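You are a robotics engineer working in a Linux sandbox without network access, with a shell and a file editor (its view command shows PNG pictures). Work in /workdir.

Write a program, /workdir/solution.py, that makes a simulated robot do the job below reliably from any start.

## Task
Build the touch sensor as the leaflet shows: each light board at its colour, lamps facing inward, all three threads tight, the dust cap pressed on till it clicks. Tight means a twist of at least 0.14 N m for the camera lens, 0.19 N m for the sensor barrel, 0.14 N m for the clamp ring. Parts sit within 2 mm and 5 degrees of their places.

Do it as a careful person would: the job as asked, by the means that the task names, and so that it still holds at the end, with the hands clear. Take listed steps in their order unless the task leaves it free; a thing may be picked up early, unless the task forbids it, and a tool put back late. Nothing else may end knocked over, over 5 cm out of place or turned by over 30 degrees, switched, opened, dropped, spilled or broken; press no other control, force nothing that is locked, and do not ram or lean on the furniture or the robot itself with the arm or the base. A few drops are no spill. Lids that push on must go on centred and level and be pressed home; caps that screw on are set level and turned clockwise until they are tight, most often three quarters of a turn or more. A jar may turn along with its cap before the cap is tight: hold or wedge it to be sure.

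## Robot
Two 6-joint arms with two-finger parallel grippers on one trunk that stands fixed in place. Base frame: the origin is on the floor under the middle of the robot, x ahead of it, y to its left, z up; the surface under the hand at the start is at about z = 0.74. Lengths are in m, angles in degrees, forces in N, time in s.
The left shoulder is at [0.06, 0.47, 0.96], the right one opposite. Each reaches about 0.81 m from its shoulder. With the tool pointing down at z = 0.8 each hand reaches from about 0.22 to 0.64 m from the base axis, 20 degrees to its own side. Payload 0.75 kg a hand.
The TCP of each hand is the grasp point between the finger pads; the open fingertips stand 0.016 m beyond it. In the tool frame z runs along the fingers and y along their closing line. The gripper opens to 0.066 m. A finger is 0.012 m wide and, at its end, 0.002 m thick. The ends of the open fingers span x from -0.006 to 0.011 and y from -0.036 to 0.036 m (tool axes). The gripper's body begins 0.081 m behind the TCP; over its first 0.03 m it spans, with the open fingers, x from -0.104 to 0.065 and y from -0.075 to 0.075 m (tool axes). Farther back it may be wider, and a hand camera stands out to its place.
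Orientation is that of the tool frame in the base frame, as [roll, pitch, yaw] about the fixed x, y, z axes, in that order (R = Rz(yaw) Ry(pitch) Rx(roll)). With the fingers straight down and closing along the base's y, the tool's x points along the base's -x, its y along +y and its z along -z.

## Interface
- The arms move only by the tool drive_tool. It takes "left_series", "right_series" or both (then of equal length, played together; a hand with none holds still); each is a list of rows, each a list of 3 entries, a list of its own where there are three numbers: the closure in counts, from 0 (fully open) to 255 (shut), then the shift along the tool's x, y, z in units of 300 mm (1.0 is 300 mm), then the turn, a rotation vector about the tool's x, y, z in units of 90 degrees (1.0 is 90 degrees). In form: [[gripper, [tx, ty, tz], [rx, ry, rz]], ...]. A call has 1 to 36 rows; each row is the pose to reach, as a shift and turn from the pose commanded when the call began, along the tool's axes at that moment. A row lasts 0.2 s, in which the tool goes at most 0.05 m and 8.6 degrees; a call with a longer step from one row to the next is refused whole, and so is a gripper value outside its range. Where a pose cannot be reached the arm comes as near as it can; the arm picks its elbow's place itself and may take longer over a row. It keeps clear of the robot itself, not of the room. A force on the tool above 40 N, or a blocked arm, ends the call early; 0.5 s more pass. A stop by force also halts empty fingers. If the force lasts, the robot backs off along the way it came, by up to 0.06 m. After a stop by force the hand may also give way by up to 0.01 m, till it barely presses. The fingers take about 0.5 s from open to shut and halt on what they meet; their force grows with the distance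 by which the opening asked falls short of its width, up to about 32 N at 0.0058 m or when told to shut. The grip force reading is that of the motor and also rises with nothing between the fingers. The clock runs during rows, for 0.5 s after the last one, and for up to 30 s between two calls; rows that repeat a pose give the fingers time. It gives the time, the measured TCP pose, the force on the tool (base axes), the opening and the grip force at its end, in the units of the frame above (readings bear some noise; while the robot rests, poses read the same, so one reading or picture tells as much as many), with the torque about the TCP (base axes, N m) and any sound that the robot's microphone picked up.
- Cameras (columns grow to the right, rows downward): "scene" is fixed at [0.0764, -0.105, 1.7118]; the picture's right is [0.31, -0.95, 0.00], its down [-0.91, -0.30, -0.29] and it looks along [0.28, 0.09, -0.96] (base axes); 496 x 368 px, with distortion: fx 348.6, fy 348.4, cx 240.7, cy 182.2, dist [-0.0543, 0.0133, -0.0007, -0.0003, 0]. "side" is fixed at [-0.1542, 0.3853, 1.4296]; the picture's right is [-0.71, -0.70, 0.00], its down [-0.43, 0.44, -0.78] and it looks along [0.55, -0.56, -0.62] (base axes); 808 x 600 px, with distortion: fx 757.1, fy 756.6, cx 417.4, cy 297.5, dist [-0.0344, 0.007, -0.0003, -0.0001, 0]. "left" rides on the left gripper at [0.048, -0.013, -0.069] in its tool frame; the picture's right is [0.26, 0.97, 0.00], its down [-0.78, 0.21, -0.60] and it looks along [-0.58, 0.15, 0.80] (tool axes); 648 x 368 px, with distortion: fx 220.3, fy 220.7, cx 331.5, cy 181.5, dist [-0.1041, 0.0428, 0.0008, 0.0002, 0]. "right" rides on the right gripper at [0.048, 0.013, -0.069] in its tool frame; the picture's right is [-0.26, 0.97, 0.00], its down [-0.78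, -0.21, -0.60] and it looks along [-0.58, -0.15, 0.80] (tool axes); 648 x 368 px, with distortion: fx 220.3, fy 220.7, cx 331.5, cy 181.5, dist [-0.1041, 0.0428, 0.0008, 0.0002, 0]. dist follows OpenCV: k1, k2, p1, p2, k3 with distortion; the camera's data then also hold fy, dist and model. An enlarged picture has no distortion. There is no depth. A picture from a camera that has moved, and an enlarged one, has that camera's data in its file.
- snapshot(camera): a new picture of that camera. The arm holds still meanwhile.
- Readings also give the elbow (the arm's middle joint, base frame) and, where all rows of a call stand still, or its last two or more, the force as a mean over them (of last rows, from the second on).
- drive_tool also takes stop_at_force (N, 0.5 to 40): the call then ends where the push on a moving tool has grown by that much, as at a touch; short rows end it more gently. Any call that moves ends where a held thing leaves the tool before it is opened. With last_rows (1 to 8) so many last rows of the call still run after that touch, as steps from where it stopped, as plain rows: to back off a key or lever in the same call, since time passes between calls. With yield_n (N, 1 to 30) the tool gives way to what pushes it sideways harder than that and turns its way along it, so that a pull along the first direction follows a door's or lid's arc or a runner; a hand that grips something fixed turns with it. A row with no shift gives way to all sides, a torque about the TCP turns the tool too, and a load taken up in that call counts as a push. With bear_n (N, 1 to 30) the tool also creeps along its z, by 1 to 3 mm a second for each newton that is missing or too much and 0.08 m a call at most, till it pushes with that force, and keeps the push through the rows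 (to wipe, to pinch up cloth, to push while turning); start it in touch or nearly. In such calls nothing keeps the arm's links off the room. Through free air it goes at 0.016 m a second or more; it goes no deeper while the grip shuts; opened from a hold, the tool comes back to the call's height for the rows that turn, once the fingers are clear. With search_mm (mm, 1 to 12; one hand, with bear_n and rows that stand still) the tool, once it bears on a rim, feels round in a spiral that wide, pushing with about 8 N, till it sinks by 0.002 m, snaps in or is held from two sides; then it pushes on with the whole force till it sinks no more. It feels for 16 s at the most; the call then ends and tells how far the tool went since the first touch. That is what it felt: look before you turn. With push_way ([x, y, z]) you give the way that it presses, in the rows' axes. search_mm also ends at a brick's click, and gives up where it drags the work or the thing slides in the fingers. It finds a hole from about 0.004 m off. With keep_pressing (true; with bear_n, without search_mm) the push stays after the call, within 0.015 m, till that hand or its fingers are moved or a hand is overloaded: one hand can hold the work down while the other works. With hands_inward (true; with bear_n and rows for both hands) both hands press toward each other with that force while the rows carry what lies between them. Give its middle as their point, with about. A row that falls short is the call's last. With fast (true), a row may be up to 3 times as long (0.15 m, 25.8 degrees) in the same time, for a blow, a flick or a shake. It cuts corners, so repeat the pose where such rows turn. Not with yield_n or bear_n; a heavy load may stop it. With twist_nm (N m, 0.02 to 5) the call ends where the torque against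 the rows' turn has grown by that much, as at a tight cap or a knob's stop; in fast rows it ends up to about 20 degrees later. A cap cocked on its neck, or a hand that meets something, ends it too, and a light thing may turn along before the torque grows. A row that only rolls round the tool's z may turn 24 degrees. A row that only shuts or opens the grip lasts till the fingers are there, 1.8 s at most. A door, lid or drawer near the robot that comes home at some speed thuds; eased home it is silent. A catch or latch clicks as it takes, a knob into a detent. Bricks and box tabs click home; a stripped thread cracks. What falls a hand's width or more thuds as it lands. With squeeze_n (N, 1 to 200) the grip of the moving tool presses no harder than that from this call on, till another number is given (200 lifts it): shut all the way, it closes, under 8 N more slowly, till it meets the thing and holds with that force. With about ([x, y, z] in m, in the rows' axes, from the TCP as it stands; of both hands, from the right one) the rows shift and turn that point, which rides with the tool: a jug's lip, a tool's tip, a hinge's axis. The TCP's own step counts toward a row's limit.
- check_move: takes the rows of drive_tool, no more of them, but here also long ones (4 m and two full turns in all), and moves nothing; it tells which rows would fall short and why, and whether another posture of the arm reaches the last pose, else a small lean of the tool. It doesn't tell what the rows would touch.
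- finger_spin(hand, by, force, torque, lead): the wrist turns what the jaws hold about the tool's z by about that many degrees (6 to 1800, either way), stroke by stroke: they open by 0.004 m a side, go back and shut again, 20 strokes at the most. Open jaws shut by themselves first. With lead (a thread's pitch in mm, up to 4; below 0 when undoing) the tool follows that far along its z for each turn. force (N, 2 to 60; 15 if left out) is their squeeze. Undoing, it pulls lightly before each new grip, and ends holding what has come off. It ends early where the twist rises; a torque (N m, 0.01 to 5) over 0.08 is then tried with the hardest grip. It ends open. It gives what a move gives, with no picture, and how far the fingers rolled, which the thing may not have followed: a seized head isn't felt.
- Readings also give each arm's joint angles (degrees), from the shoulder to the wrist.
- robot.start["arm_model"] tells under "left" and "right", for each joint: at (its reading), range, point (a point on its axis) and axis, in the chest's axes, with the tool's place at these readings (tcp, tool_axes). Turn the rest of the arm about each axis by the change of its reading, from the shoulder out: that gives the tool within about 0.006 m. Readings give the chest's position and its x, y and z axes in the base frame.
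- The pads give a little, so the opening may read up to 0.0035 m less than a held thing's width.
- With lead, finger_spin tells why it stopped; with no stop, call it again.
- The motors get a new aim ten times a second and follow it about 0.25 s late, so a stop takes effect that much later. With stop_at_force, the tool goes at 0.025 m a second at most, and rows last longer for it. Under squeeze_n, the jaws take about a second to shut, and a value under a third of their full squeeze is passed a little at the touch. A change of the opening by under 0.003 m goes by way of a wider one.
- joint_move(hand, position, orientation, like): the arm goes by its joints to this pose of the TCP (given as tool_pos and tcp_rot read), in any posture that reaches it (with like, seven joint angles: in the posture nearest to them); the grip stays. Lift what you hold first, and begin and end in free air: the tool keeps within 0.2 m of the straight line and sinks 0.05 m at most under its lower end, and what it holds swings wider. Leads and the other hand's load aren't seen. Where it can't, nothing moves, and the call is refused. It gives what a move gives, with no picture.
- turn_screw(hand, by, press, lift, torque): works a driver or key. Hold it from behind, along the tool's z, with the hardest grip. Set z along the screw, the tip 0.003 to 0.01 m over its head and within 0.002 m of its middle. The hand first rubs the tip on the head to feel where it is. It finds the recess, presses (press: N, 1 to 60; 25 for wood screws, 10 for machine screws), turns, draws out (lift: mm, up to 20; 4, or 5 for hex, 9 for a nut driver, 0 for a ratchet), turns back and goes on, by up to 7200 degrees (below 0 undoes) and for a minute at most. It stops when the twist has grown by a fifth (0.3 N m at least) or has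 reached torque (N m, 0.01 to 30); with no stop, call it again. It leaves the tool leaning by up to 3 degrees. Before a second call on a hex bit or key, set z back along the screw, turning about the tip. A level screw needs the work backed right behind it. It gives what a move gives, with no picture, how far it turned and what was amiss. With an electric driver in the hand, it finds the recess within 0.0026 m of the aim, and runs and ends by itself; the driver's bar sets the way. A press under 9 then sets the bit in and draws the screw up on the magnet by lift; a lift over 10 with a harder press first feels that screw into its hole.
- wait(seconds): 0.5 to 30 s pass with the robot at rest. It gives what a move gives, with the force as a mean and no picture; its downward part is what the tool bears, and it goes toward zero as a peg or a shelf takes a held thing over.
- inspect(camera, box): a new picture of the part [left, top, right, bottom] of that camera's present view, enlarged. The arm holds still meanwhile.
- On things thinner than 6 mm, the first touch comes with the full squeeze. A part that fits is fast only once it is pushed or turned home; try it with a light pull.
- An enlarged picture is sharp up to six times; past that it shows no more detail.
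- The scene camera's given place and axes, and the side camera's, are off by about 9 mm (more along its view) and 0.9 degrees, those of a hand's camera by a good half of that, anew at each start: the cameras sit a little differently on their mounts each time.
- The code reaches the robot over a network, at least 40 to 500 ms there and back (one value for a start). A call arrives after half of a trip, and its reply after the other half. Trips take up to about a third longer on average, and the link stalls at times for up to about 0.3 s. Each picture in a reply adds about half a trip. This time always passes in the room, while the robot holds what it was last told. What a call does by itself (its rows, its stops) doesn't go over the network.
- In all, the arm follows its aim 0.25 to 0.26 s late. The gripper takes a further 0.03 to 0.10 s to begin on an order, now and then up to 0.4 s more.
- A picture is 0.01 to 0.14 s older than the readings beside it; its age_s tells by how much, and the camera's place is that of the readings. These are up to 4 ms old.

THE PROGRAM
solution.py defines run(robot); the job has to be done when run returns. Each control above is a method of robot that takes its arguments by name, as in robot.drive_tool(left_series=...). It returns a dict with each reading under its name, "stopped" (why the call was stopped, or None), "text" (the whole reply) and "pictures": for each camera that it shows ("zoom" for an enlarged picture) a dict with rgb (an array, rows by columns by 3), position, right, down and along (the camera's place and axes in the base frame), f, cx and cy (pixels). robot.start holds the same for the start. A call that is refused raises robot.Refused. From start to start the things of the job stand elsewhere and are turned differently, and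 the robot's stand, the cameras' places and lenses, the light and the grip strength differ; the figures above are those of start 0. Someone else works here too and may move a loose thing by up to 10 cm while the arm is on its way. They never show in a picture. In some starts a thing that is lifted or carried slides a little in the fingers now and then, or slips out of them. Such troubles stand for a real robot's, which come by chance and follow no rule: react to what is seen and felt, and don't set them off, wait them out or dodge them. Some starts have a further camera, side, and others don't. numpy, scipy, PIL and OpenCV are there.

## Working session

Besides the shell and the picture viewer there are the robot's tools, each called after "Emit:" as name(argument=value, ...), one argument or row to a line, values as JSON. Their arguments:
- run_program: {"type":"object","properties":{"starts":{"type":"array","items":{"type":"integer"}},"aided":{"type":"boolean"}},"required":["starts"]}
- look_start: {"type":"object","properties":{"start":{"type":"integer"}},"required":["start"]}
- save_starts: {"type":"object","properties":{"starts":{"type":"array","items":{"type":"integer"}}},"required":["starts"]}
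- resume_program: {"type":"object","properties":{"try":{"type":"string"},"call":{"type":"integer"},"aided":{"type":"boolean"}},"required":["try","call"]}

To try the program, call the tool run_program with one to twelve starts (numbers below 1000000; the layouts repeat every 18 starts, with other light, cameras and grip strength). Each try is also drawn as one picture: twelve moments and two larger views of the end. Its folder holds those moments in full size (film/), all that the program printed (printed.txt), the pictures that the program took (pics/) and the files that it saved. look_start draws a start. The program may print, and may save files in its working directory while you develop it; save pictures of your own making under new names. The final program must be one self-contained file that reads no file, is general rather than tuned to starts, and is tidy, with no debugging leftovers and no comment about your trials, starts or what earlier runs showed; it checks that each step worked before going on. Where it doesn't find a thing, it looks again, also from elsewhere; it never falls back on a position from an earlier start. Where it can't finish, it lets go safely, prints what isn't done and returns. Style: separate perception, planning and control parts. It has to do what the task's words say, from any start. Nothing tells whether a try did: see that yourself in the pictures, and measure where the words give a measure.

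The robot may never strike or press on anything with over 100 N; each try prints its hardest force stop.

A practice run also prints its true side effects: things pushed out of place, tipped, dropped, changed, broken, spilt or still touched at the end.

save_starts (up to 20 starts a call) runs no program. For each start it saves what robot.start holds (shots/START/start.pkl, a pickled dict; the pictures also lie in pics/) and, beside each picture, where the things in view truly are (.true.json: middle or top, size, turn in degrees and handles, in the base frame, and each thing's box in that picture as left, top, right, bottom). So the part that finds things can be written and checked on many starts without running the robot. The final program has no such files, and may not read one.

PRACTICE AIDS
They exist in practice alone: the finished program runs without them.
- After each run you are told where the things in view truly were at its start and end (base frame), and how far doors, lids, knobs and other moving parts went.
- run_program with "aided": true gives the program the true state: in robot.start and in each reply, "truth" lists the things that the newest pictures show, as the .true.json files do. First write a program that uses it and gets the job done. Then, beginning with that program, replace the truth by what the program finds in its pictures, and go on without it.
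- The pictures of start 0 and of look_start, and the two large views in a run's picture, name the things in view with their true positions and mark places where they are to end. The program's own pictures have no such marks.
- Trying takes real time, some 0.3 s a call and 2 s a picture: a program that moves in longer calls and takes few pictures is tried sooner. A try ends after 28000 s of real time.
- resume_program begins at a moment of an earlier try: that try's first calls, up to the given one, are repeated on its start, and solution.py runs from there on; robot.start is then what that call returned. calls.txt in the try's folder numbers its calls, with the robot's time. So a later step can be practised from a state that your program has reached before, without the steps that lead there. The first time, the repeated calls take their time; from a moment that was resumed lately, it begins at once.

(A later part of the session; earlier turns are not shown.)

View /workdir/v/a.png

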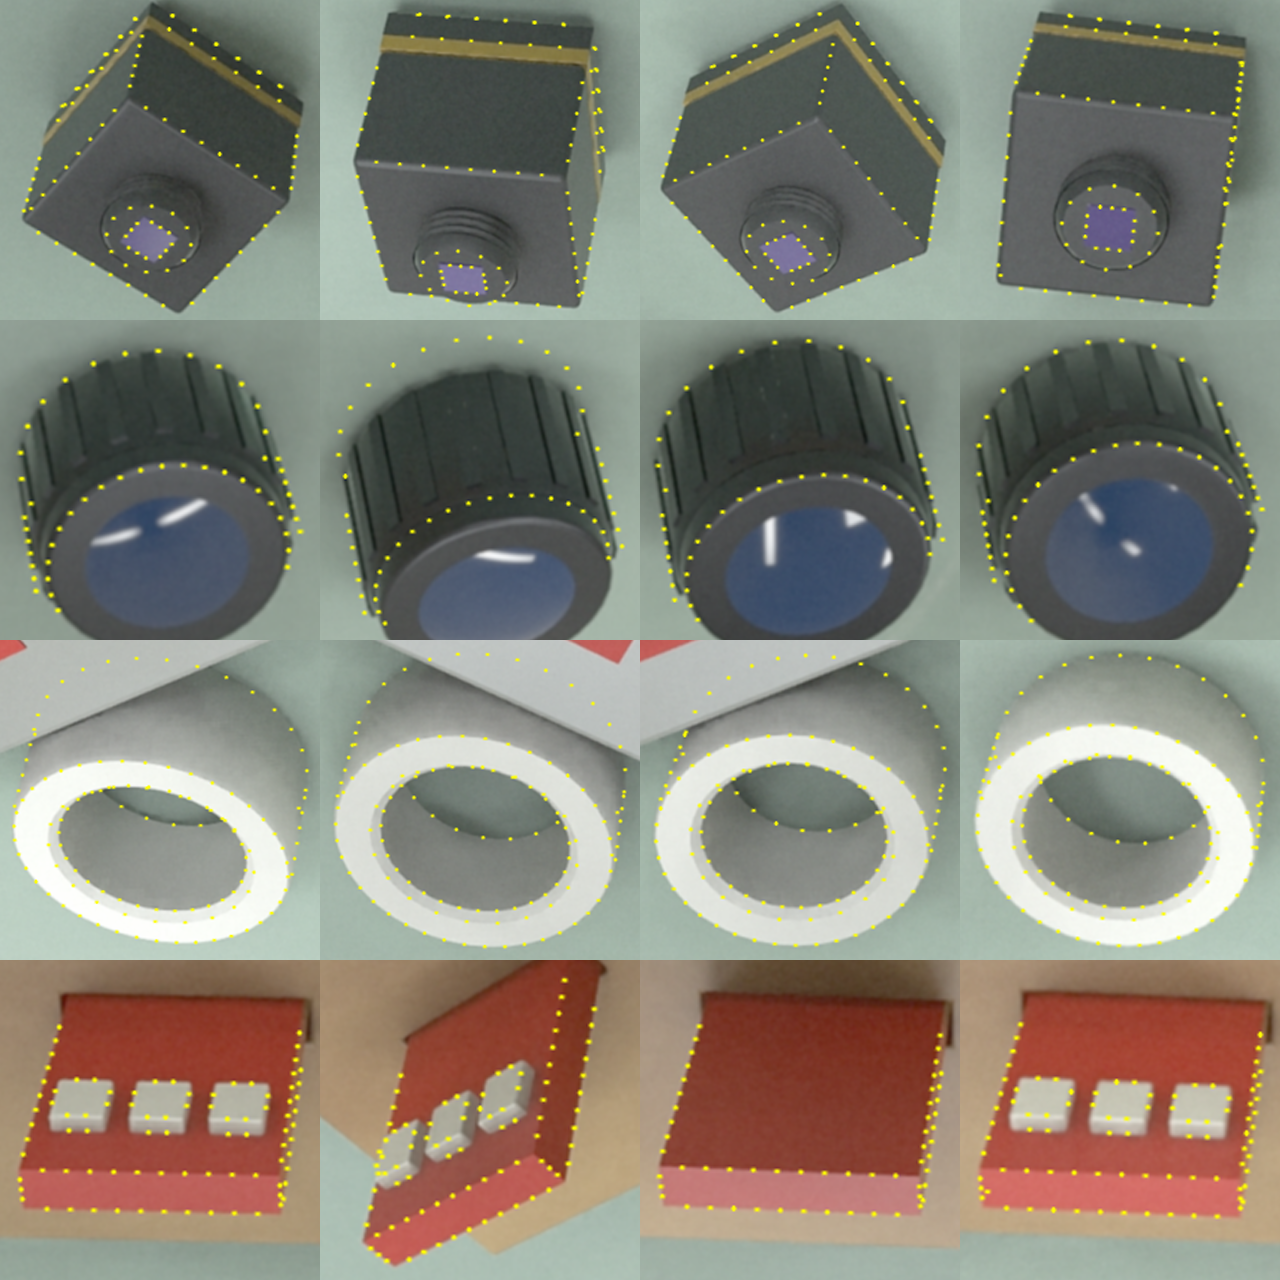

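```bash
cd /workdir; ls -la . src dev runs; wc -l src/* dev/*.py
```

```text
.:
total 76
drwxr-xr-x  9 agent agent  4096 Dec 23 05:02 .
drwxr-xr-x 22 root  root   4096 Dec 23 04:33 ..
drwxr-xr-x  3 agent agent  4096 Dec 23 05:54 dev
drwxr-xr-x  2 agent agent  4096 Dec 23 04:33 pics
drwxr-xr-x 25 agent agent  4096 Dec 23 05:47 runs
drwxr-xr-x 20 agent agent  4096 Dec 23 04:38 shots
-rw-r--r--  1 agent agent 37540 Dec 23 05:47 solution.py
drwxr-xr-x  2 agent agent  4096 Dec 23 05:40 src
drwxr-xr-x  3 agent agent  4096 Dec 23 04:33 start0
drwxr-xr-x  2 agent agent  4096 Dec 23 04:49 v

dev:
total 67948
drwxr-xr-x 3 agent agent     4096 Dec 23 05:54 .
drwxr-xr-x 9 agent agent     4096 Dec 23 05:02 ..
drwxr-xr-x 2 agent agent     4096 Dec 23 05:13 __pycache__
-rw-r--r-- 1 agent agent      372 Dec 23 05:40 build.py
-rw-r--r-- 1 agent agent     3367 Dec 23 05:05 bundle.py
-rw-r--r-- 1 agent agent     5134 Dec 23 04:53 fit0.py
-rw-r--r-- 1 agent agent     5607 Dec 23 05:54 fitparts.py
-rw-r--r-- 1 agent agent     4066 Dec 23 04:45 lib.py
-rw-r--r-- 1 agent agent      323 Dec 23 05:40 load.py
-rw-r--r-- 1 agent agent      716 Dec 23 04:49 mont.py
-rw-r--r-- 1 agent agent 69499650 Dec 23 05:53 parts.pkl
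-rw-r--r-- 1 agent agent     1206 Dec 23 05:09 plot.py
-rw-r--r-- 1 agent agent     1024 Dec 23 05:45 replay.py
-rw-r--r-- 1 agent agent     1058 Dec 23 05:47 spy.py
-rw-r--r-- 1 agent agent     2379 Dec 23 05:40 x_cal.py
-rw-r--r-- 1 agent agent      921 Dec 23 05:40 x_ctl.py
-rw-r--r-- 1 agent agent     1735 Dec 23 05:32 x_sysid.py
-rw-r--r-- 1 agent agent     1596 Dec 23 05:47 x_views.py

runs:
total 100
drwxr-xr-x 25 agent agent 4096 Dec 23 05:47 .
drwxr-xr-x  9 agent agent 4096 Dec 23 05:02 ..
drwxr-xr-x  4 agent agent 4096 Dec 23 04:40 002_start0
drwxr-xr-x  4 agent agent 4096 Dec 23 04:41 003_start0
drwxr-xr-x  4 agent agent 4096 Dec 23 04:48 004_start0
drwxr-xr-x  4 agent agent 4096 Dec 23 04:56 005_start0
drwxr-xr-x  4 agent agent 4096 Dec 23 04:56 005_start1
drwxr-xr-x  4 agent agent 4096 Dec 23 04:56 005_start2
drwxr-xr-x  4 agent agent 4096 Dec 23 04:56 005_start3
drwxr-xr-x  4 agent agent 4096 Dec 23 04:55 005_start4
drwxr-xr-x  4 agent agent 4096 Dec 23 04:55 005_start5
drwxr-xr-x  4 agent agent 4096 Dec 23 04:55 005_start6
drwxr-xr-x  4 agent agent 4096 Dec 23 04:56 005_start7
drwxr-xr-x  4 agent agent 4096 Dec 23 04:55 005_start8
drwxr-xr-x  4 agent agent 4096 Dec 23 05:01 006_start12
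drwxr-xr-x  4 agent agent 4096 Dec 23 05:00 006_start13
drwxr-xr-x  4 agent agent 4096 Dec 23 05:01 006_start15
drwxr-xr-x  4 agent agent 4096 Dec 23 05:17 007_start2
drwxr-xr-x  4 agent agent 4096 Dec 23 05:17 007_start4
drwxr-xr-x  4 agent agent 4096 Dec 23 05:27 008_start4
drwxr-xr-x  4 agent agent 4096 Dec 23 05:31 009_start4
drwxr-xr-x  4 agent agent 4096 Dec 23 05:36 010_start4
drwxr-xr-x  4 agent agent 4096 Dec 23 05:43 011_start2
drwxr-xr-x  4 agent agent 4096 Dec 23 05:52 012_start12
drwxr-xr-x  4 agent agent 4096 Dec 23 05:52 012_start2

src:
total 56
drwxr-xr-x 2 agent agent 4096 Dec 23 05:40 .
drwxr-xr-x 9 agent agent 4096 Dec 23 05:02 ..
-rw-r--r-- 1 agent agent 3456 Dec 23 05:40 a_geometry.py
-rw-r--r-- 1 agent agent 4309 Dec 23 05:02 b_shapes.py
-rw-r--r-- 1 agent agent 1644 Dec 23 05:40 b_shapes2.py
-rw-r--r-- 1 agent agent 8696 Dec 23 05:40 c_vision.py
-rw-r--r-- 1 agent agent 6672 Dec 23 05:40 d_kinematics.py
-rw-r--r-- 1 agent agent  164 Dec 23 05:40 head.py
-rw-r--r-- 1 agent agent 7550 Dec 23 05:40 k_control.py
  125 src/a_geometry.py
   99 src/b_shapes.py
   39 src/b_shapes2.py
  162 src/c_vision.py
  141 src/d_kinematics.py
    7 src/head.py
  158 src/k_control.py
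    6 dev/build.py
   48 dev/bundle.py
   88 dev/fit0.py
   60 dev/fitparts.py
   81 dev/lib.py
    6 dev/load.py
   11 dev/mont.py
   19 dev/plot.py
   18 dev/replay.py
   21 dev/spy.py
   39 dev/x_cal.py
   16 dev/x_ctl.py
   28 dev/x_sysid.py
   22 dev/x_views.py
 1194 total
```

```bash
cd /workdir; cat src/head.py src/a_geometry.py src/b_shapes.py src/b_shapes2.py
```

```text
import itertools
from dataclasses import dataclass

import cv2
import numpy as np
from scipy.spatial import ConvexHull
from scipy.spatial.transform import Rotation
# ======================================================================
# Geometry
# ======================================================================
MM = 0.001
DEG = np.pi / 180
UP = np.array([0.0, 0.0, 1.0])


def rotation(vector):
    """Rotation matrix of a rotation vector."""
    return cv2.Rodrigues(np.asarray(vector, float))[0]


def rotation_vector(matrix):
    return Rotation.from_matrix(matrix).as_rotvec()


def frame(position=(0, 0, 0), axes=None):
    """A 4 x 4 pose."""
    pose = np.eye(4)
    pose[:3, 3] = position
    if axes is not None:
        pose[:3, :3] = axes
    return pose


def yawed(angle, position=(0, 0, 0)):
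    return frame(position, rotation(UP * angle))


def inverse(pose):
    axes = pose[:3, :3].T
    return frame(-axes @ pose[:3, 3], axes)


def apply(pose, points):
    return np.asarray(points) @ pose[:3, :3].T + pose[:3, 3]


def shifted(pose, shift):
    """The pose moved along the outer frame's axes."""
    return frame(pose[:3, 3] + shift, pose[:3, :3])


def nudged(pose, step):
    """The pose after a shift and a turn about its origin, both in the outer frame's axes."""
    return frame(pose[:3, 3] + step[:3], rotation(step[3:]) @ pose[:3, :3])


def difference(pose, origin):
    """The step that nudges origin into pose."""
    return np.r_[pose[:3, 3] - origin[:3, 3], rotation_vector(pose[:3, :3] @ origin[:3, :3].T)]


def norm(vector):
    return float(np.linalg.norm(vector))


def unit(vector):
    return np.asarray(vector, float) / max(norm(vector), 1e-12)


def wrapped(angle, period=2 * np.pi):
    return (angle + period / 2) % period - period / 2


def heading(vector):
    return float(np.arctan2(vector[1], vector[0]))


def level(angle):
    return np.array([np.cos(angle), np.sin(angle), 0.0])


def tilt_of(pose):
    return float(np.arccos(np.clip(pose[2, 2], -1, 1)))


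def turn_between(a, b):
    """The shortest rotation vector that takes direction a to direction b."""
    axis = np.cross(a, b)
    return unit(axis) * np.arctan2(norm(axis), np.dot(a, b))


def leaning(azimuth, lean):
    """Tool axes with a level closing line and the fingers leaning out toward the azimuth."""
    out = level(azimuth)
    z = out * np.sin(lean) - UP * np.cos(lean)
    x = -out * np.cos(lean) - UP * np.sin(lean)
    return np.c_[x, np.cross(z, x), z]


def spread(shift, turn, axes=np.eye(3)):
    """Covariance of a pose from its standard deviations along and about the given axes."""
    both = np.kron(np.eye(2), axes)
    return both @ np.diag(np.r_[np.ones(3) * shift, np.ones(3) * turn] ** 2) @ both.T


def between(a, b, share):
    """The pose that lies that share of the way from a to b."""
    return nudged(a, difference(b, a) * share)


@dataclass
class Estimate:
    """A pose and the covariance of the step that would nudge it to the truth."""
    pose: np.ndarray
    covariance: np.ndarray

    def within(self, outer):
        """The same estimate after a change of frame."""
        both = np.kron(np.eye(2), outer[:3, :3])
        return Estimate(outer @ self.pose, both @ self.covariance @ both.T)

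    def loosened(self, shift, turn):
        return Estimate(self.pose, self.covariance + spread(shift, turn))

    @property
    def position(self):
        return self.pose[:3, 3]

    @property
    def doubt(self):
        """The largest standard deviation of the position."""
        return float(np.sqrt(np.linalg.eigvalsh(self.covariance[:3, :3])[-1]))
# ======================================================================
# Perception: shapes (all sizes in mm; a shape's origin is the middle of its foot)
# ======================================================================
def line(a, b, count):
    """Edge samples (point, direction) along a segment."""
    a, b = np.array(a, float), np.array(b, float)
    along = (np.arange(count)[:, None] + 1) / (count + 1)
    return np.c_[(a + (b - a) * along) * MM, np.tile(unit(b - a), (count, 1))]


def circle(radius, z, count, centre=(0, 0)):
    a = np.arange(count) * 2 * np.pi / count
    points = np.c_[centre[0] + radius * np.cos(a), centre[1] + radius * np.sin(a), z + 0 * a]
    return np.c_[points * MM, -np.sin(a), np.cos(a), 0 * a]


def outline(corners, counts):
    ends = zip(corners, corners[1:] + corners[:1])
    return np.vstack([line(a, b, counts[i % len(counts)]) for i, (a, b) in enumerate(ends)])


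def rectangle(x, deep, wide, z, counts, yaw=0.0):
    """A level rectangle with its middle x out from the axis, toward the yaw."""
    corners = [(x + i * deep / 2, j * wide / 2, z) for i, j in ((-1, -1), (1, -1), (1, 1), (-1, 1))]
    edges, turn = outline(corners, counts), rotation(UP * yaw).T
    return np.c_[edges[:, :3] @ turn, edges[:, 3:] @ turn]


def wall(radius, low, high, count):
    """Profile samples (radius, z, outward normal) of a cylinder, for its outline."""
    return np.array([(radius * MM, z * MM, 1, 0) for z in np.linspace(low, high, count)])


def prism(radius, low, high, centre=(0, 0), sides=24):
    """A convex solid as rows (normal, distance) of its faces."""
    a = np.arange(sides) * 2 * np.pi / sides
    normals = np.r_[np.c_[np.cos(a), np.sin(a), 0 * a], [UP, -UP]]
    reach = radius * np.cos(np.pi / sides) + normals[:sides, :2] @ np.array(centre)
    return np.c_[normals, np.r_[reach, high, -low] * MM]


def block(low, high):
    return np.c_[np.r_[np.eye(3), -np.eye(3)], np.r_[high, -np.array(low)] * MM]


def hull(points):
    faces = ConvexHull(points).equations * [1, 1, 1, -1]
    return np.unique(faces.round(7), axis=0)


def placed(solids, pose):
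    """The solids, given in the pose's frame, in the outer frame."""
    moved = []
    for faces in solids:
        normals = faces[:, :3] @ pose[:3, :3].T
        moved.append(np.c_[normals, faces[:, 3] + normals @ pose[:3, 3]])
    return moved


def hidden(points, solids, margin=-0.2 * MM):
    """Which points (camera frame) lie behind or in one of the solids, grown by the margin."""
    covered = np.zeros(len(points), bool)
    for faces in solids:
        rate = points @ faces[:, :3].T
        room = faces[:, 3] + margin
        with np.errstate(divide="ignore", invalid="ignore"):
            crossing = room / rate
        enters = np.where(rate < 0, crossing, 0).max(axis=1)
        leaves = np.where(rate > 0, crossing, 1).min(axis=1)
        covered |= np.maximum(enters, 0) < np.minimum(leaves, 1)
    return covered


class Shape:
    """What a rigid thing shows: edges, outlines of round walls, solids and spots of colour."""

    def __init__(self, edges, solids, profile=(), spots=None):
        self.edges = np.vstack(edges)
        self.solids = solids
        self.profile = np.vstack(profile) if len(profile) else np.zeros((0, 4))
        self.spots = spots or {}

    def seen_edges(self, pose, blockers=()):
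        """Edge samples that the camera can see, in the shape's frame; pose is in the camera's."""
        eye = inverse(pose)[:3, 3]
        r, z, out, up = self.profile.T
        cosine = (out * r + up * (z - eye[2])) / np.maximum(out * norm(eye[:2]), 1e-9)
        samples = [self.edges]
        for side in (-1, 1):
            a = heading(eye) + side * np.arccos(np.clip(cosine, -1, 1))
            points = np.c_[r * np.cos(a), r * np.sin(a), z]
            normals = np.c_[out * np.cos(a), out * np.sin(a), up]
            along = np.cross(normals, points - eye)
            along /= np.linalg.norm(along, axis=1, keepdims=True) + 1e-12
            samples.append(np.c_[points, along][np.abs(cosine) < 1])
        samples = np.vstack(samples)
        points = apply(pose, samples[:, :3])
        covered = hidden(points, placed(self.solids, pose)) | hidden(points, blockers, 0.4 * MM)
        return samples[~covered & (points[:, 2] > 0.015)]


SLOT_RADIUS = 17.5
SLOT_YAWS = {"red": 0.0, "green": 120 * DEG, "blue": -120 * DEG}
BOSS_TOP = 24.2


def base_shape():
    edges = [rectangle(0, 95.5, 102.8, 6, (16, 16)), rectangle(-41, 9, 62, 6.5, (3, 12)),
             circle(28.1, 14.4, 30), circle(24.35, BOSS_TOP, 48), rectangle(0, 19.2, 19.2, BOSS_TOP, (7, 7))]
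    solids = [prism(24.35, 0, BOSS_TOP), prism(28.1, 0, 14.4)]
    for yaw in SLOT_YAWS.values():
        edges += [rectangle(34.55, 9.15, 16.2, 6.5, (6, 9), yaw),
                  rectangle(SLOT_RADIUS, 3.9, 17.1, BOSS_TOP, (2, 7), yaw),
                  rectangle(21.3, 3.75, 12.2, 24.35, (2, 5), yaw)]
    for screw in itertools.product((-40, 40), (-44, 44)):
        edges.append(circle(3.87, 9.4, 10, screw))
        solids.append(prism(3.87, 0, 9.4, screw, 8))
    return Shape(edges, solids)


BASE = base_shape()


def finger_corners(width, side, back):
    """The corners of a finger's cross-section, that far behind its tip, in the hand's frame."""
    inner = width / MM / 2 - 0.07 + 0.101 * back
    outer = inner + 1.79 + 0.344 * back
    wide, narrow = 4.95 + 0.365 * back, 4.95 + 0.192 * back
    return [(x, side * y, -back) for x, y in ((-wide, inner), (wide, inner), (narrow, outer), (-narrow, outer))]


def finger_shape(width):
    edges, solids = [], []
    for side in (1, -1):
        tip, root = finger_corners(width, side, 0), finger_corners(width, side, 40)
        edges += [line(tip[0], tip[1], 6), line(tip[1], tip[2], 2), line(tip[0], root[0], 25), line(tip[2], root[2], 25)]
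        solids.append(hull(np.array(tip + finger_corners(width, side, 55)) * MM))
    return Shape(edges, solids)
```

```bash
cd /workdir; cat src/c_vision.py src/d_kinematics.py src/k_control.py
```

```text
# ======================================================================
# Perception: fitting shapes to pictures
# ======================================================================
class View:
    """A picture without distortion."""

    def __init__(self, picture):
        self.rgb = cv2.GaussianBlur(picture["rgb"].astype(np.float32), (0, 0), 0.7)
        self.focal = picture["f"]
        self.centre = np.array([picture["cx"], picture["cy"]])
        self.size = np.array(self.rgb.shape[1::-1])
        self.pose = camera_pose(picture)
        detail = self.rgb - cv2.GaussianBlur(self.rgb, (0, 0), 2.0)
        self.grain = max(0.5, 1.5 * float(np.median(np.linalg.norm(detail, axis=2))))

    def pixels(self, points):
        return self.centre + self.focal * points[..., :2] / np.maximum(points[..., 2:], 1e-3)

    def holds(self, pixels, margin=2):
        return ((pixels > margin) & (pixels < self.size - 1 - margin)).all(axis=-1)

    def normals(self, points, directions):
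        """Unit normals, in the picture, of edges through the points."""
        along = self.pixels(points + directions * 1e-5) - self.pixels(points)
        along /= np.linalg.norm(along, axis=-1, keepdims=True) + 1e-12
        return np.stack([along[..., 1], -along[..., 0]], axis=-1)

    def edge_field(self, blur):
        """Per pixel, the edge's doubled angle as a vector, of length near 1 on a clear edge."""
        smooth = cv2.GaussianBlur(self.rgb, (0, 0), 0.5 + blur / 2)
        dx, dy = (cv2.Sobel(smooth, cv2.CV_32F, *order, scale=1 / 8) for order in ((1, 0), (0, 1)))
        xx, yy, xy = (dx * dx).sum(axis=2), (dy * dy).sum(axis=2), (dx * dy).sum(axis=2)
        floor = (1.5 + self.grain) ** 2 / (1 + blur / 2) ** 2
        return np.dstack([xx - yy, 2 * xy]) / (xx + yy + floor)[..., None]

    def edge_candidates(self, pixels, normals, reach, keep=4):
        """Offsets along the normals and strengths (0 to 1) of the clearest edges within reach."""
        offsets = np.arange(-reach - 1.5, reach + 1.51, 0.5)
        along = normals[:, ::-1] * [1, -1]
        across = pixels[:, None] + offsets[None, :, None] * normals[:, None]
        profile = sum(sample(self.rgb, across + k * along[:, None], cv2.INTER_CUBIC)
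                      for k in (-2, 0, 2)) / 3
        slope = np.linalg.norm(profile[:, 2:] - profile[:, :-2], axis=2)
        before, here, after = slope[:, :-2], slope[:, 1:-1], slope[:, 2:]
        clear = np.where((here >= before) & (here > after), np.maximum(here - 1.2 * self.grain, 0), 0)
        where = offsets[2:-2] + 0.25 * (before - after) / np.minimum(before - 2 * here + after, -1e-6)
        best = np.argsort(-clear, axis=1)[:, :keep]
        clear = np.take_along_axis(clear, best, axis=1)
        where = np.where(clear > 0, np.take_along_axis(where, best, axis=1), 0)
        share = np.sqrt(clear / (clear[:, :1] + 1e-6))
        return where, share * clear / (clear + 1.5 + self.grain)


def camera_pose(picture):
    axes = np.c_[picture["right"], picture["down"], picture["along"]]
    return frame(picture["position"], Rotation.from_matrix(axes).as_matrix())


def sample(image, pixels, how=cv2.INTER_LINEAR):
    """The image's values at a two-dimensional array of pixels."""
    return cv2.remap(image, np.ascontiguousarray(pixels, np.float32), None, how)


@dataclass
class Fit(Estimate):
    """A shape's pose in a camera's frame; support is the share of its edges that were found."""
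    support: float
    count: int


def refine(view, shape, guess, covariance, blockers=(), reaches=(6, 3, 2), start=None):
    """Pull the shape's edges onto those of the picture, held back by the guess's covariance."""
    pose = guess if start is None else start
    belief = information = np.linalg.inv(covariance)
    for reach in reaches:
        edges = shape.seen_edges(pose, blockers)
        points = apply(pose, edges[:, :3])
        inside = view.holds(view.pixels(points), reach + 3)
        if inside.sum() < 12:
            return Fit(guess, covariance, 0.0, 0)
        points, edges = points[inside], edges[inside]
        normals = view.normals(points, edges[:, 3:] @ pose[:3, :3].T)
        where, strength = view.edge_candidates(view.pixels(points), normals, reach)
        push = np.c_[normals, -(normals * points[:, :2]).sum(axis=1) / points[:, 2]]
        push *= view.focal / points[:, 2:]
        jacobian = np.c_[push, np.cross(points - pose[:3, 3], push)]
        strayed, step = difference(pose, guess), np.zeros(6)
        for width in np.geomspace(reach * 0.6, max(0.6, reach * 0.25), 6):
            miss = where - (jacobian @ step)[:, None]
            weight = strength * np.exp(-0.5 * (miss / width) ** 2)
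            total = weight.sum(axis=1)
            target = (weight * where).sum(axis=1) / (total + 1e-9)
            trust = total / (total + 0.2) / max(1.0, width) ** 2
            information = belief + jacobian.T @ (jacobian * trust[:, None])
            step = np.linalg.solve(information, jacobian.T @ (trust * target) - belief @ strayed)
        pose = nudged(pose, step)
    found = (np.minimum(2 * strength, 1) * np.exp(-0.5 * (miss / 0.7) ** 2)).max(axis=1)
    return Fit(pose, np.linalg.inv(information), float(found.mean()), len(found))


def best_shifts(view, shape, pose, shifts, field, blockers=()):
    """How well the shape's edges agree with the picture's for each shift of the pose."""
    edges = shape.seen_edges(pose, blockers)
    edges = edges[::max(1, len(edges) // 120)]
    if len(edges) < 8:
        return np.zeros(len(shifts))
    points = apply(pose, edges[:, :3])
    nx, ny = view.normals(points, edges[:, 3:] @ pose[:3, :3].T).T
    doubled = np.c_[nx * nx - ny * ny, 2 * nx * ny]
    scores = [(sample(field, view.pixels(points[None] + some[:, None])) * doubled).sum(axis=2).mean(axis=1)
              for some in np.array_split(shifts, 1 + len(shifts) // 4000)]
    return np.concatenate(scores)


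def search(view, shape, guess, covariance, blockers=(), turns=(np.zeros(3),), tries=4):
    """Fits of the shape, best first, from a search over the shifts that the covariance allows."""
    ray = unit(guess[:3, 3])
    pixel = guess[2, 3] / view.focal
    sideways = unit(np.cross(ray, [0, 1, 0]))
    axes = np.c_[sideways, np.cross(ray, sideways), ray]
    local = axes.T @ covariance[:3, :3] @ axes
    extent = 2.5 * np.sqrt(np.diag(local)[:2])
    stride = max(1.5 * pixel, extent.max() / 30)
    grid = np.stack(np.meshgrid(*(np.arange(-int(e / stride), int(e / stride) + 1) * stride
                                  for e in extent)), axis=-1).reshape(-1, 2)
    flat = np.linalg.inv(local[:2, :2])
    grid = grid[((grid @ flat) * grid).sum(axis=1) < 2.6 ** 2]
    slope = flat @ local[:2, 2]
    depth = np.sqrt(max(local[2, 2] - slope @ local[:2, 2], 0))
    levels = min(3, int(2 * depth / (0.03 * guess[2, 3])))
    shifts = np.vstack([np.c_[grid, grid @ slope + d]
                        for d in np.arange(-levels, levels + 1) * 2 * depth / max(levels, 1)]) @ axes.T
    field = view.edge_field(stride / pixel)
    starts = []
    for turn in turns:
        pose = nudged(guess, np.r_[0, 0, 0, turn])
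        scores = best_shifts(view, shape, pose, shifts, field, blockers)
        for _ in range(tries):
            best = int(scores.argmax())
            starts.append((scores[best], shifted(pose, shifts[best])))
            scores[np.linalg.norm(shifts - shifts[best], axis=1) < 4 * stride] = -2
    starts.sort(key=lambda start: -start[0])
    reach = int(np.clip(2 * stride / pixel, 5, 10))
    fits = [refine(view, shape, guess, covariance, blockers, (reach, reach, 4, 3, 2), pose)
            for _, pose in starts[:tries]]
    return sorted(fits, key=lambda fit: -fit.support * min(1.0, fit.count / 40))


def enlarged(robot, camera, centre=None, radius=None):
    """A picture that just holds a ball, given in the camera's frame, or else the whole view."""
    lens = robot.start["pictures"][camera]
    size = np.array(lens["rgb"].shape[1::-1], float)
    middle, half = size / 2, size / 2
    if centre is not None:
        flat = centre[:2] / max(centre[2], 1e-3)
        square = min(flat @ flat, 2.5)
        bend = 1 + lens["dist"][0] * square + lens["dist"][1] * square ** 2 if "dist" in lens else 1
        height = lens["f"] * radius / max(centre[2], radius) * np.sqrt(1 + square)
        half = size * np.clip(height / size[1], 1 / 12, 1 / 2)
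        middle = np.clip(np.array([lens["cx"], lens["cy"]]) + lens["f"] * bend * flat, half, size - half)
    box = np.r_[np.floor(middle - half), np.ceil(middle + half)].clip(0, np.tile(size, 2))
    return View(robot.inspect(camera=camera, box=box.astype(int).tolist())["pictures"]["zoom"])
# ======================================================================
# Kinematics
# ======================================================================
JOINTS = [0, 1, 3, 4, 5, 6]
WRIST_LENGTH = 0.2


def read_pose(reading, side):
    axes = Rotation.from_euler("xyz", reading[side + "_tcp_rot"], degrees=True).as_matrix()
    return frame(reading[side + "_tool_pos"], axes)


class Chain:
    """One arm as its motors know it, in the robot's base frame."""

    def __init__(self, start, side):
        model, chest = start["arm_model"][side], np.array(start["chest position"])
        self.side = side
        self.rest = np.array(model["at"])[JOINTS] * DEG
        self.limits = np.array(model["range"])[JOINTS] * DEG
        self.axes = np.array([unit(axis) for axis in np.array(model["axis"])[JOINTS]])
        self.points = np.array(model["point"])[JOINTS] + chest
        self.tool = frame(model["tcp"] + chest, Rotation.from_matrix(np.transpose(model["tool_axes"])).as_matrix())
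        self.shoulder = self.points[1]
        self.links = [norm(self.points[2] - self.points[1]), norm(self.points[4] - self.points[2])]

    def motion(self, angles):
        """The tool's pose and how its shift and turn follow each joint."""
        turn, shift = np.eye(3), np.zeros(3)
        axes, points = np.empty((6, 3)), np.empty((6, 3))
        for i, change in enumerate(angles - self.rest):
            axes[i], points[i] = turn @ self.axes[i], turn @ self.points[i] + shift
            turn = turn @ rotation(self.axes[i] * change)
            shift = points[i] - turn @ self.points[i]
        pose = frame(shift, turn) @ self.tool
        return pose, np.r_[np.cross(axes, pose[:3, 3] - points).T, axes.T]

    def pose(self, angles):
        return self.motion(angles)[0]

    def solve(self, pose, near):
        """Joint angles for the pose, found from nearby ones."""
        angles = np.array(near, float)
        for _ in range(30):
            here, jacobian = self.motion(angles)
            miss = difference(pose, here)
            if np.abs(miss).max() < 1e-6:
                break
            step = np.linalg.solve(jacobian.T @ jacobian + 1e-7 * np.eye(6), jacobian.T @ miss)
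            angles += step * min(1.0, 0.4 / np.abs(step).max())
        return angles

    def measured(self, reading):
        """Joint angles from the rounded joint readings and the rounded pose together."""
        angles = np.array(reading[self.side + "_joint angles"])[JOINTS] * DEG
        here, jacobian = self.motion(angles)
        weight = 1 / np.r_[[0.06 * MM] * 3, [0.035 * DEG] * 3]
        system = np.r_[jacobian * weight[:, None], np.eye(6) / (0.035 * DEG)]
        miss = np.r_[difference(read_pose(reading, self.side), here) * weight, np.zeros(6)]
        return angles + np.linalg.lstsq(system, miss, rcond=None)[0]


FINGERTIPS = frame((3.4 * MM, 0, 16.3 * MM))
ERROR_SIZES = np.r_[np.array([0.7, 0.7, 0.7, 2, 2, 2]) * DEG,
                    np.array([20, 20, 8]) * MM, np.array([0.6, 0.6, 1.5]) * DEG,
                    np.array([5, 5, 5]) * MM, np.array([0.6, 0.6, 0.6]) * DEG]


class ArmModel:
    """Where an arm's hand and camera truly are, in the frame of the sensor's base.

    The hand's frame has the tool's axes and its origin between the fingertips. The errors are the
    joints' zero points, the arm's stand and the camera's mount; they are learnt from pictures.
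    """

    def __init__(self, chain, start, robot_pose):
        self.chain = chain
        self.robot_pose = robot_pose
        self.given_mount = inverse(chain.pose(chain.measured(start))) @ camera_pose(start["pictures"][chain.side])
        self.errors = np.zeros(18)
        self.covariance = np.diag(ERROR_SIZES ** 2)
        self.sightings = []

    def stand(self, errors):
        return frame(errors[6:9], rotation(errors[9:12])) @ self.robot_pose

    def hand(self, angles, errors=None):
        errors = self.errors if errors is None else errors
        return self.stand(errors) @ self.chain.pose(angles + errors[:6]) @ FINGERTIPS

    def mount(self, errors=None):
        """The camera's pose in the hand's frame."""
        errors = self.errors if errors is None else errors
        return nudged(inverse(FINGERTIPS) @ self.given_mount, errors[12:])

    def camera(self, angles, errors=None):
        return self.hand(angles, errors) @ self.mount(errors)

    @property
    def shoulder(self):
        return apply(self.stand(self.errors), self.chain.shoulder)

    def solve(self, pose, near):
        """The joint readings at which the hand has the pose."""
        tool = inverse(self.stand(self.errors)) @ pose @ inverse(FINGERTIPS)
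        return self.chain.solve(tool, near + self.errors[:6]) - self.errors[:6]

    def angles_at(self, view, near):
        return self.chain.solve(view.pose @ inverse(self.given_mount), near)

    def in_camera(self, angles, errors):
        """The base's frame as the camera has it at these angles; without angles, the hand's frame."""
        return inverse(self.mount(errors) if angles is None else self.camera(angles, errors))

    def linearised(self, angles, pose):
        here = self.in_camera(angles, self.errors) @ pose
        columns = [difference(self.in_camera(angles, self.errors + step) @ pose, here) / 1e-5
                   for step in 1e-5 * np.eye(18)]
        return here, np.transpose(columns)

    def expected(self, angles, estimate):
        """An estimate as the camera would have it, with the model's own doubt added."""
        _, jacobian = self.linearised(angles, estimate.pose)
        seen = estimate.within(self.in_camera(angles, self.errors))
        return Estimate(seen.pose, seen.covariance + jacobian @ self.covariance @ jacobian.T)

    def learn(self, angles, fit):
        """Take in a fit of the base at these angles or, without angles, one of the fingers."""
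        weight = np.linalg.inv(2 * fit.covariance + spread(0.12 * MM, 0.04 * DEG))
        self.sightings.append((angles, fit.pose, weight))
        for _ in range(3 if len(self.sightings) < 8 else 1):
            information = np.diag(ERROR_SIZES ** -2)
            pull = -information @ self.errors
            for at, seen, weight in self.sightings:
                here, jacobian = self.linearised(at, np.eye(4))
                miss = difference(seen, here)
                trust = 1.0 if len(self.sightings) < 8 else 1 / (1 + miss @ weight @ miss / 40)
                information += trust * jacobian.T @ weight @ jacobian
                pull += trust * jacobian.T @ weight @ miss
            self.covariance = np.linalg.inv(information)
            self.errors = self.errors + self.covariance @ pull
# ======================================================================
# Control
# ======================================================================
FULL_OPENING = 0.066
ROW_SHIFT, ROW_TURN, MOST_ROWS = 0.048, 8.3 * DEG, 36


class Play:
    """The band in which each soft joint may rest, as its angle less its order.

    A joint that moves forward sits at the low edge and one that moves back at the high edge.
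    """

    def __init__(self, chain):
        self.chain = chain
        self.learnt = np.zeros((2, 6))

    def edges(self, angles):
        tool = self.chain.pose(angles)
        reach = norm((tool[:3, 3] - WRIST_LENGTH * tool[:3, 2] - self.chain.shoulder)[:2])
        usual = np.array([[-0.18, -0.38 + 1.2 * reach, -0.15, -0.12, -0.1, -0.2],
                          [0.2, 0.28 + 5.1 * reach, 0.8, 0.12, 0.3, 0.2]]) * DEG
        return usual + self.learnt

    def learn(self, angles, lag, moved, rate):
        """Shift the edges toward what the joints showed after they had moved by so much."""
        low, high = self.edges(angles)
        width = high - low
        clear = np.abs(moved) > 0.08 * DEG + 0.04 * width
        to_low = np.where((clear & (moved > 0)) | (lag < low), lag - low, 0)
        to_high = np.where((clear & (moved < 0)) | (lag > high), lag - high, 0)
        self.learnt += rate * np.array([to_low + 0.7 * to_high, to_high + 0.7 * to_low])
        narrowing = self.learnt[0] - self.learnt[1]
        usual = width + narrowing
        excess = narrowing - np.clip(narrowing, -0.3 * usual, 0.3 * usual)
        self.learnt += np.array([-excess, excess]) / 2

    def response(self, angles, lag, changes):
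        """How far the joints would move for each row of changes of their orders."""
        low, high = self.edges(angles)
        forward, back = np.maximum(lag - low, 0), np.maximum(high - lag, 0)
        beyond = np.maximum(changes - forward, 0) + np.minimum(changes + back, 0)
        return beyond + 0.06 * (changes - beyond + (low + high) / 2 - lag)


class Hand:
    """Moves one arm's hand to poses in the frame of the sensor's base."""

    def __init__(self, robot, side):
        self.robot = robot
        self.side = side
        self.chain = Chain(robot.start, side)
        self.play = Play(self.chain)
        self.model = None
        self.closure = 0
        self.aim = read_pose(robot.start, side)
        self.take(robot.start)

    def take(self, reading):
        self.reading = reading
        self.angles = self.chain.measured(reading)
        self.width = reading[self.side + "_grip_width"]

    @property
    def pose(self):
        return self.model.hand(self.angles)

    @property
    def orders(self):
        return self.chain.solve(self.aim, self.angles)

    @property
    def lag(self):
        return self.angles - self.orders

    def swing(self, tool):
        """Go by the joints to a pose of the tool in the robot's frame."""
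        turn = Rotation.from_matrix(tool[:3, :3]).as_euler("xyz", degrees=True)
        self.take(self.robot.joint_move(hand=self.side, position=tool[:3, 3].tolist(), orientation=turn.tolist()))
        self.aim = tool

    def send(self, aims, **options):
        """Order these poses of the tool, one a row; gives the reason if the arm was stopped."""
        rows = []
        for a, b in zip([self.aim] + aims, aims):
            step = difference(b, a)
            count = int(max(norm(step[:3]) / ROW_SHIFT, norm(step[3:]) / ROW_TURN)) + 1
            rows += [nudged(a, step * (i + 1) / count) for i in range(count)]
        for first in range(0, len(rows), MOST_ROWS):
            steps = [inverse(self.aim) @ aim for aim in rows[first:first + MOST_ROWS]]
            series = [[self.closure, (step[:3, 3] / 0.3).tolist(), (rotation_vector(step[:3, :3]) / (90 * DEG)).tolist()]
                      for step in steps]
            reading = self.robot.drive_tool(**{self.side + "_series": series}, **options)
            self.take(reading)
            self.aim = rows[first:first + MOST_ROWS][-1]
            if reading["stopped"]:
                self.aim = read_pose(reading, self.side)
                return reading["stopped"]
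        return None

    def follow(self, path, **options):
        """Go through these joint angles, ordering each joint ahead by its play."""
        before, lag, aims = self.angles, self.lag, []
        for angles in path:
            low, high = self.play.edges(angles)
            step = angles - before
            wanted = lag + (np.where(step > 0, low, high) - lag) * np.minimum(np.abs(step) / (0.06 * DEG), 1)
            if not aims:
                aims.append(self.chain.pose(before - wanted))
            aims.append(self.chain.pose(angles - wanted))
            before, lag = angles, wanted
        moved = path[-1] - (path[-3] if len(path) > 2 else self.angles)
        stopped = self.send(aims, **options)
        if not stopped and np.abs(self.angles - path[-1]).max() < 1.2 * DEG:
            self.play.learn(self.angles, self.lag, moved, 0.3)
        return stopped

    def glide(self, poses, pace=25 * MM, **options):
        """Go in straight lines through the poses, at most the pace a row, easing in and out."""
        corners = [self.pose] + list(poses)
        steps = [difference(b, a) for a, b in zip(corners, poses)]
        ends = np.cumsum([0] + [max(norm(step[:3]), norm(step[3:]) * WRIST_LENGTH, 1e-6) for step in steps])
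        count = int(1.5 * ends[-1] / pace) + 2
        share = np.arange(1, count + 1) / count
        path, angles = [], self.angles
        for way in ends[-1] * share ** 2 * (3 - 2 * share):
            i = min(np.searchsorted(ends, way) - 1, len(steps) - 1)
            angles = self.model.solve(nudged(corners[i], steps[i] * (way - ends[i]) / (ends[i + 1] - ends[i])), angles)
            path.append(angles)
        return self.follow(path, **options)

    def inch(self, shift, point=np.zeros(3), weights=(1, 1, 0.4), learn=True):
        """Move a point of the hand by a small shift, keeping the ordered axes as they are."""
        before, lag = self.angles, self.lag
        tool, jacobian = self.chain.motion(before)
        arm = tool[:3, :3] @ apply(FINGERTIPS, point)
        effect = self.model.robot_pose[:3, :3] @ (jacobian[:3] + np.cross(jacobian[3:].T, arm).T)
        to_orders = np.linalg.inv(self.chain.motion(before - lag)[1])[:, :3]
        best, grid = np.zeros(3), np.array(list(itertools.product(np.linspace(-1, 1, 11), repeat=3)))
        for size in (20 * MM + norm(shift), 8 * MM, 3 * MM, 1 * MM, 0.3 * MM):
            tries = best + size * grid
            miss = (self.play.response(before, lag, tries @ to_orders.T) @ effect.T - shift) * weights
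            best = tries[((miss ** 2).sum(axis=1) + 0.0015 * (tries ** 2).sum(axis=1)).argmin()]
        rows = 1 + int(norm(best) / (4 * MM))
        stopped = self.send([shifted(self.aim, best * (i + 1) / rows) for i in range(rows)])
        if learn and not stopped:
            self.play.learn(self.angles, self.lag, self.angles - before, 0.6)
        return stopped

    def grip(self, width, **options):
        self.closure = int(round(255 * (1 - np.clip(width / FULL_OPENING, 0, 1))))
        return self.send([self.aim], **options)

    def look(self, centre=None, radius=None):
        """An enlarged picture of a ball, given in the camera's frame; gives it and the joint angles."""
        view = enlarged(self.robot, self.side, centre, radius)
        self.angles = self.model.angles_at(view, self.angles)
        return view, self.angles
```

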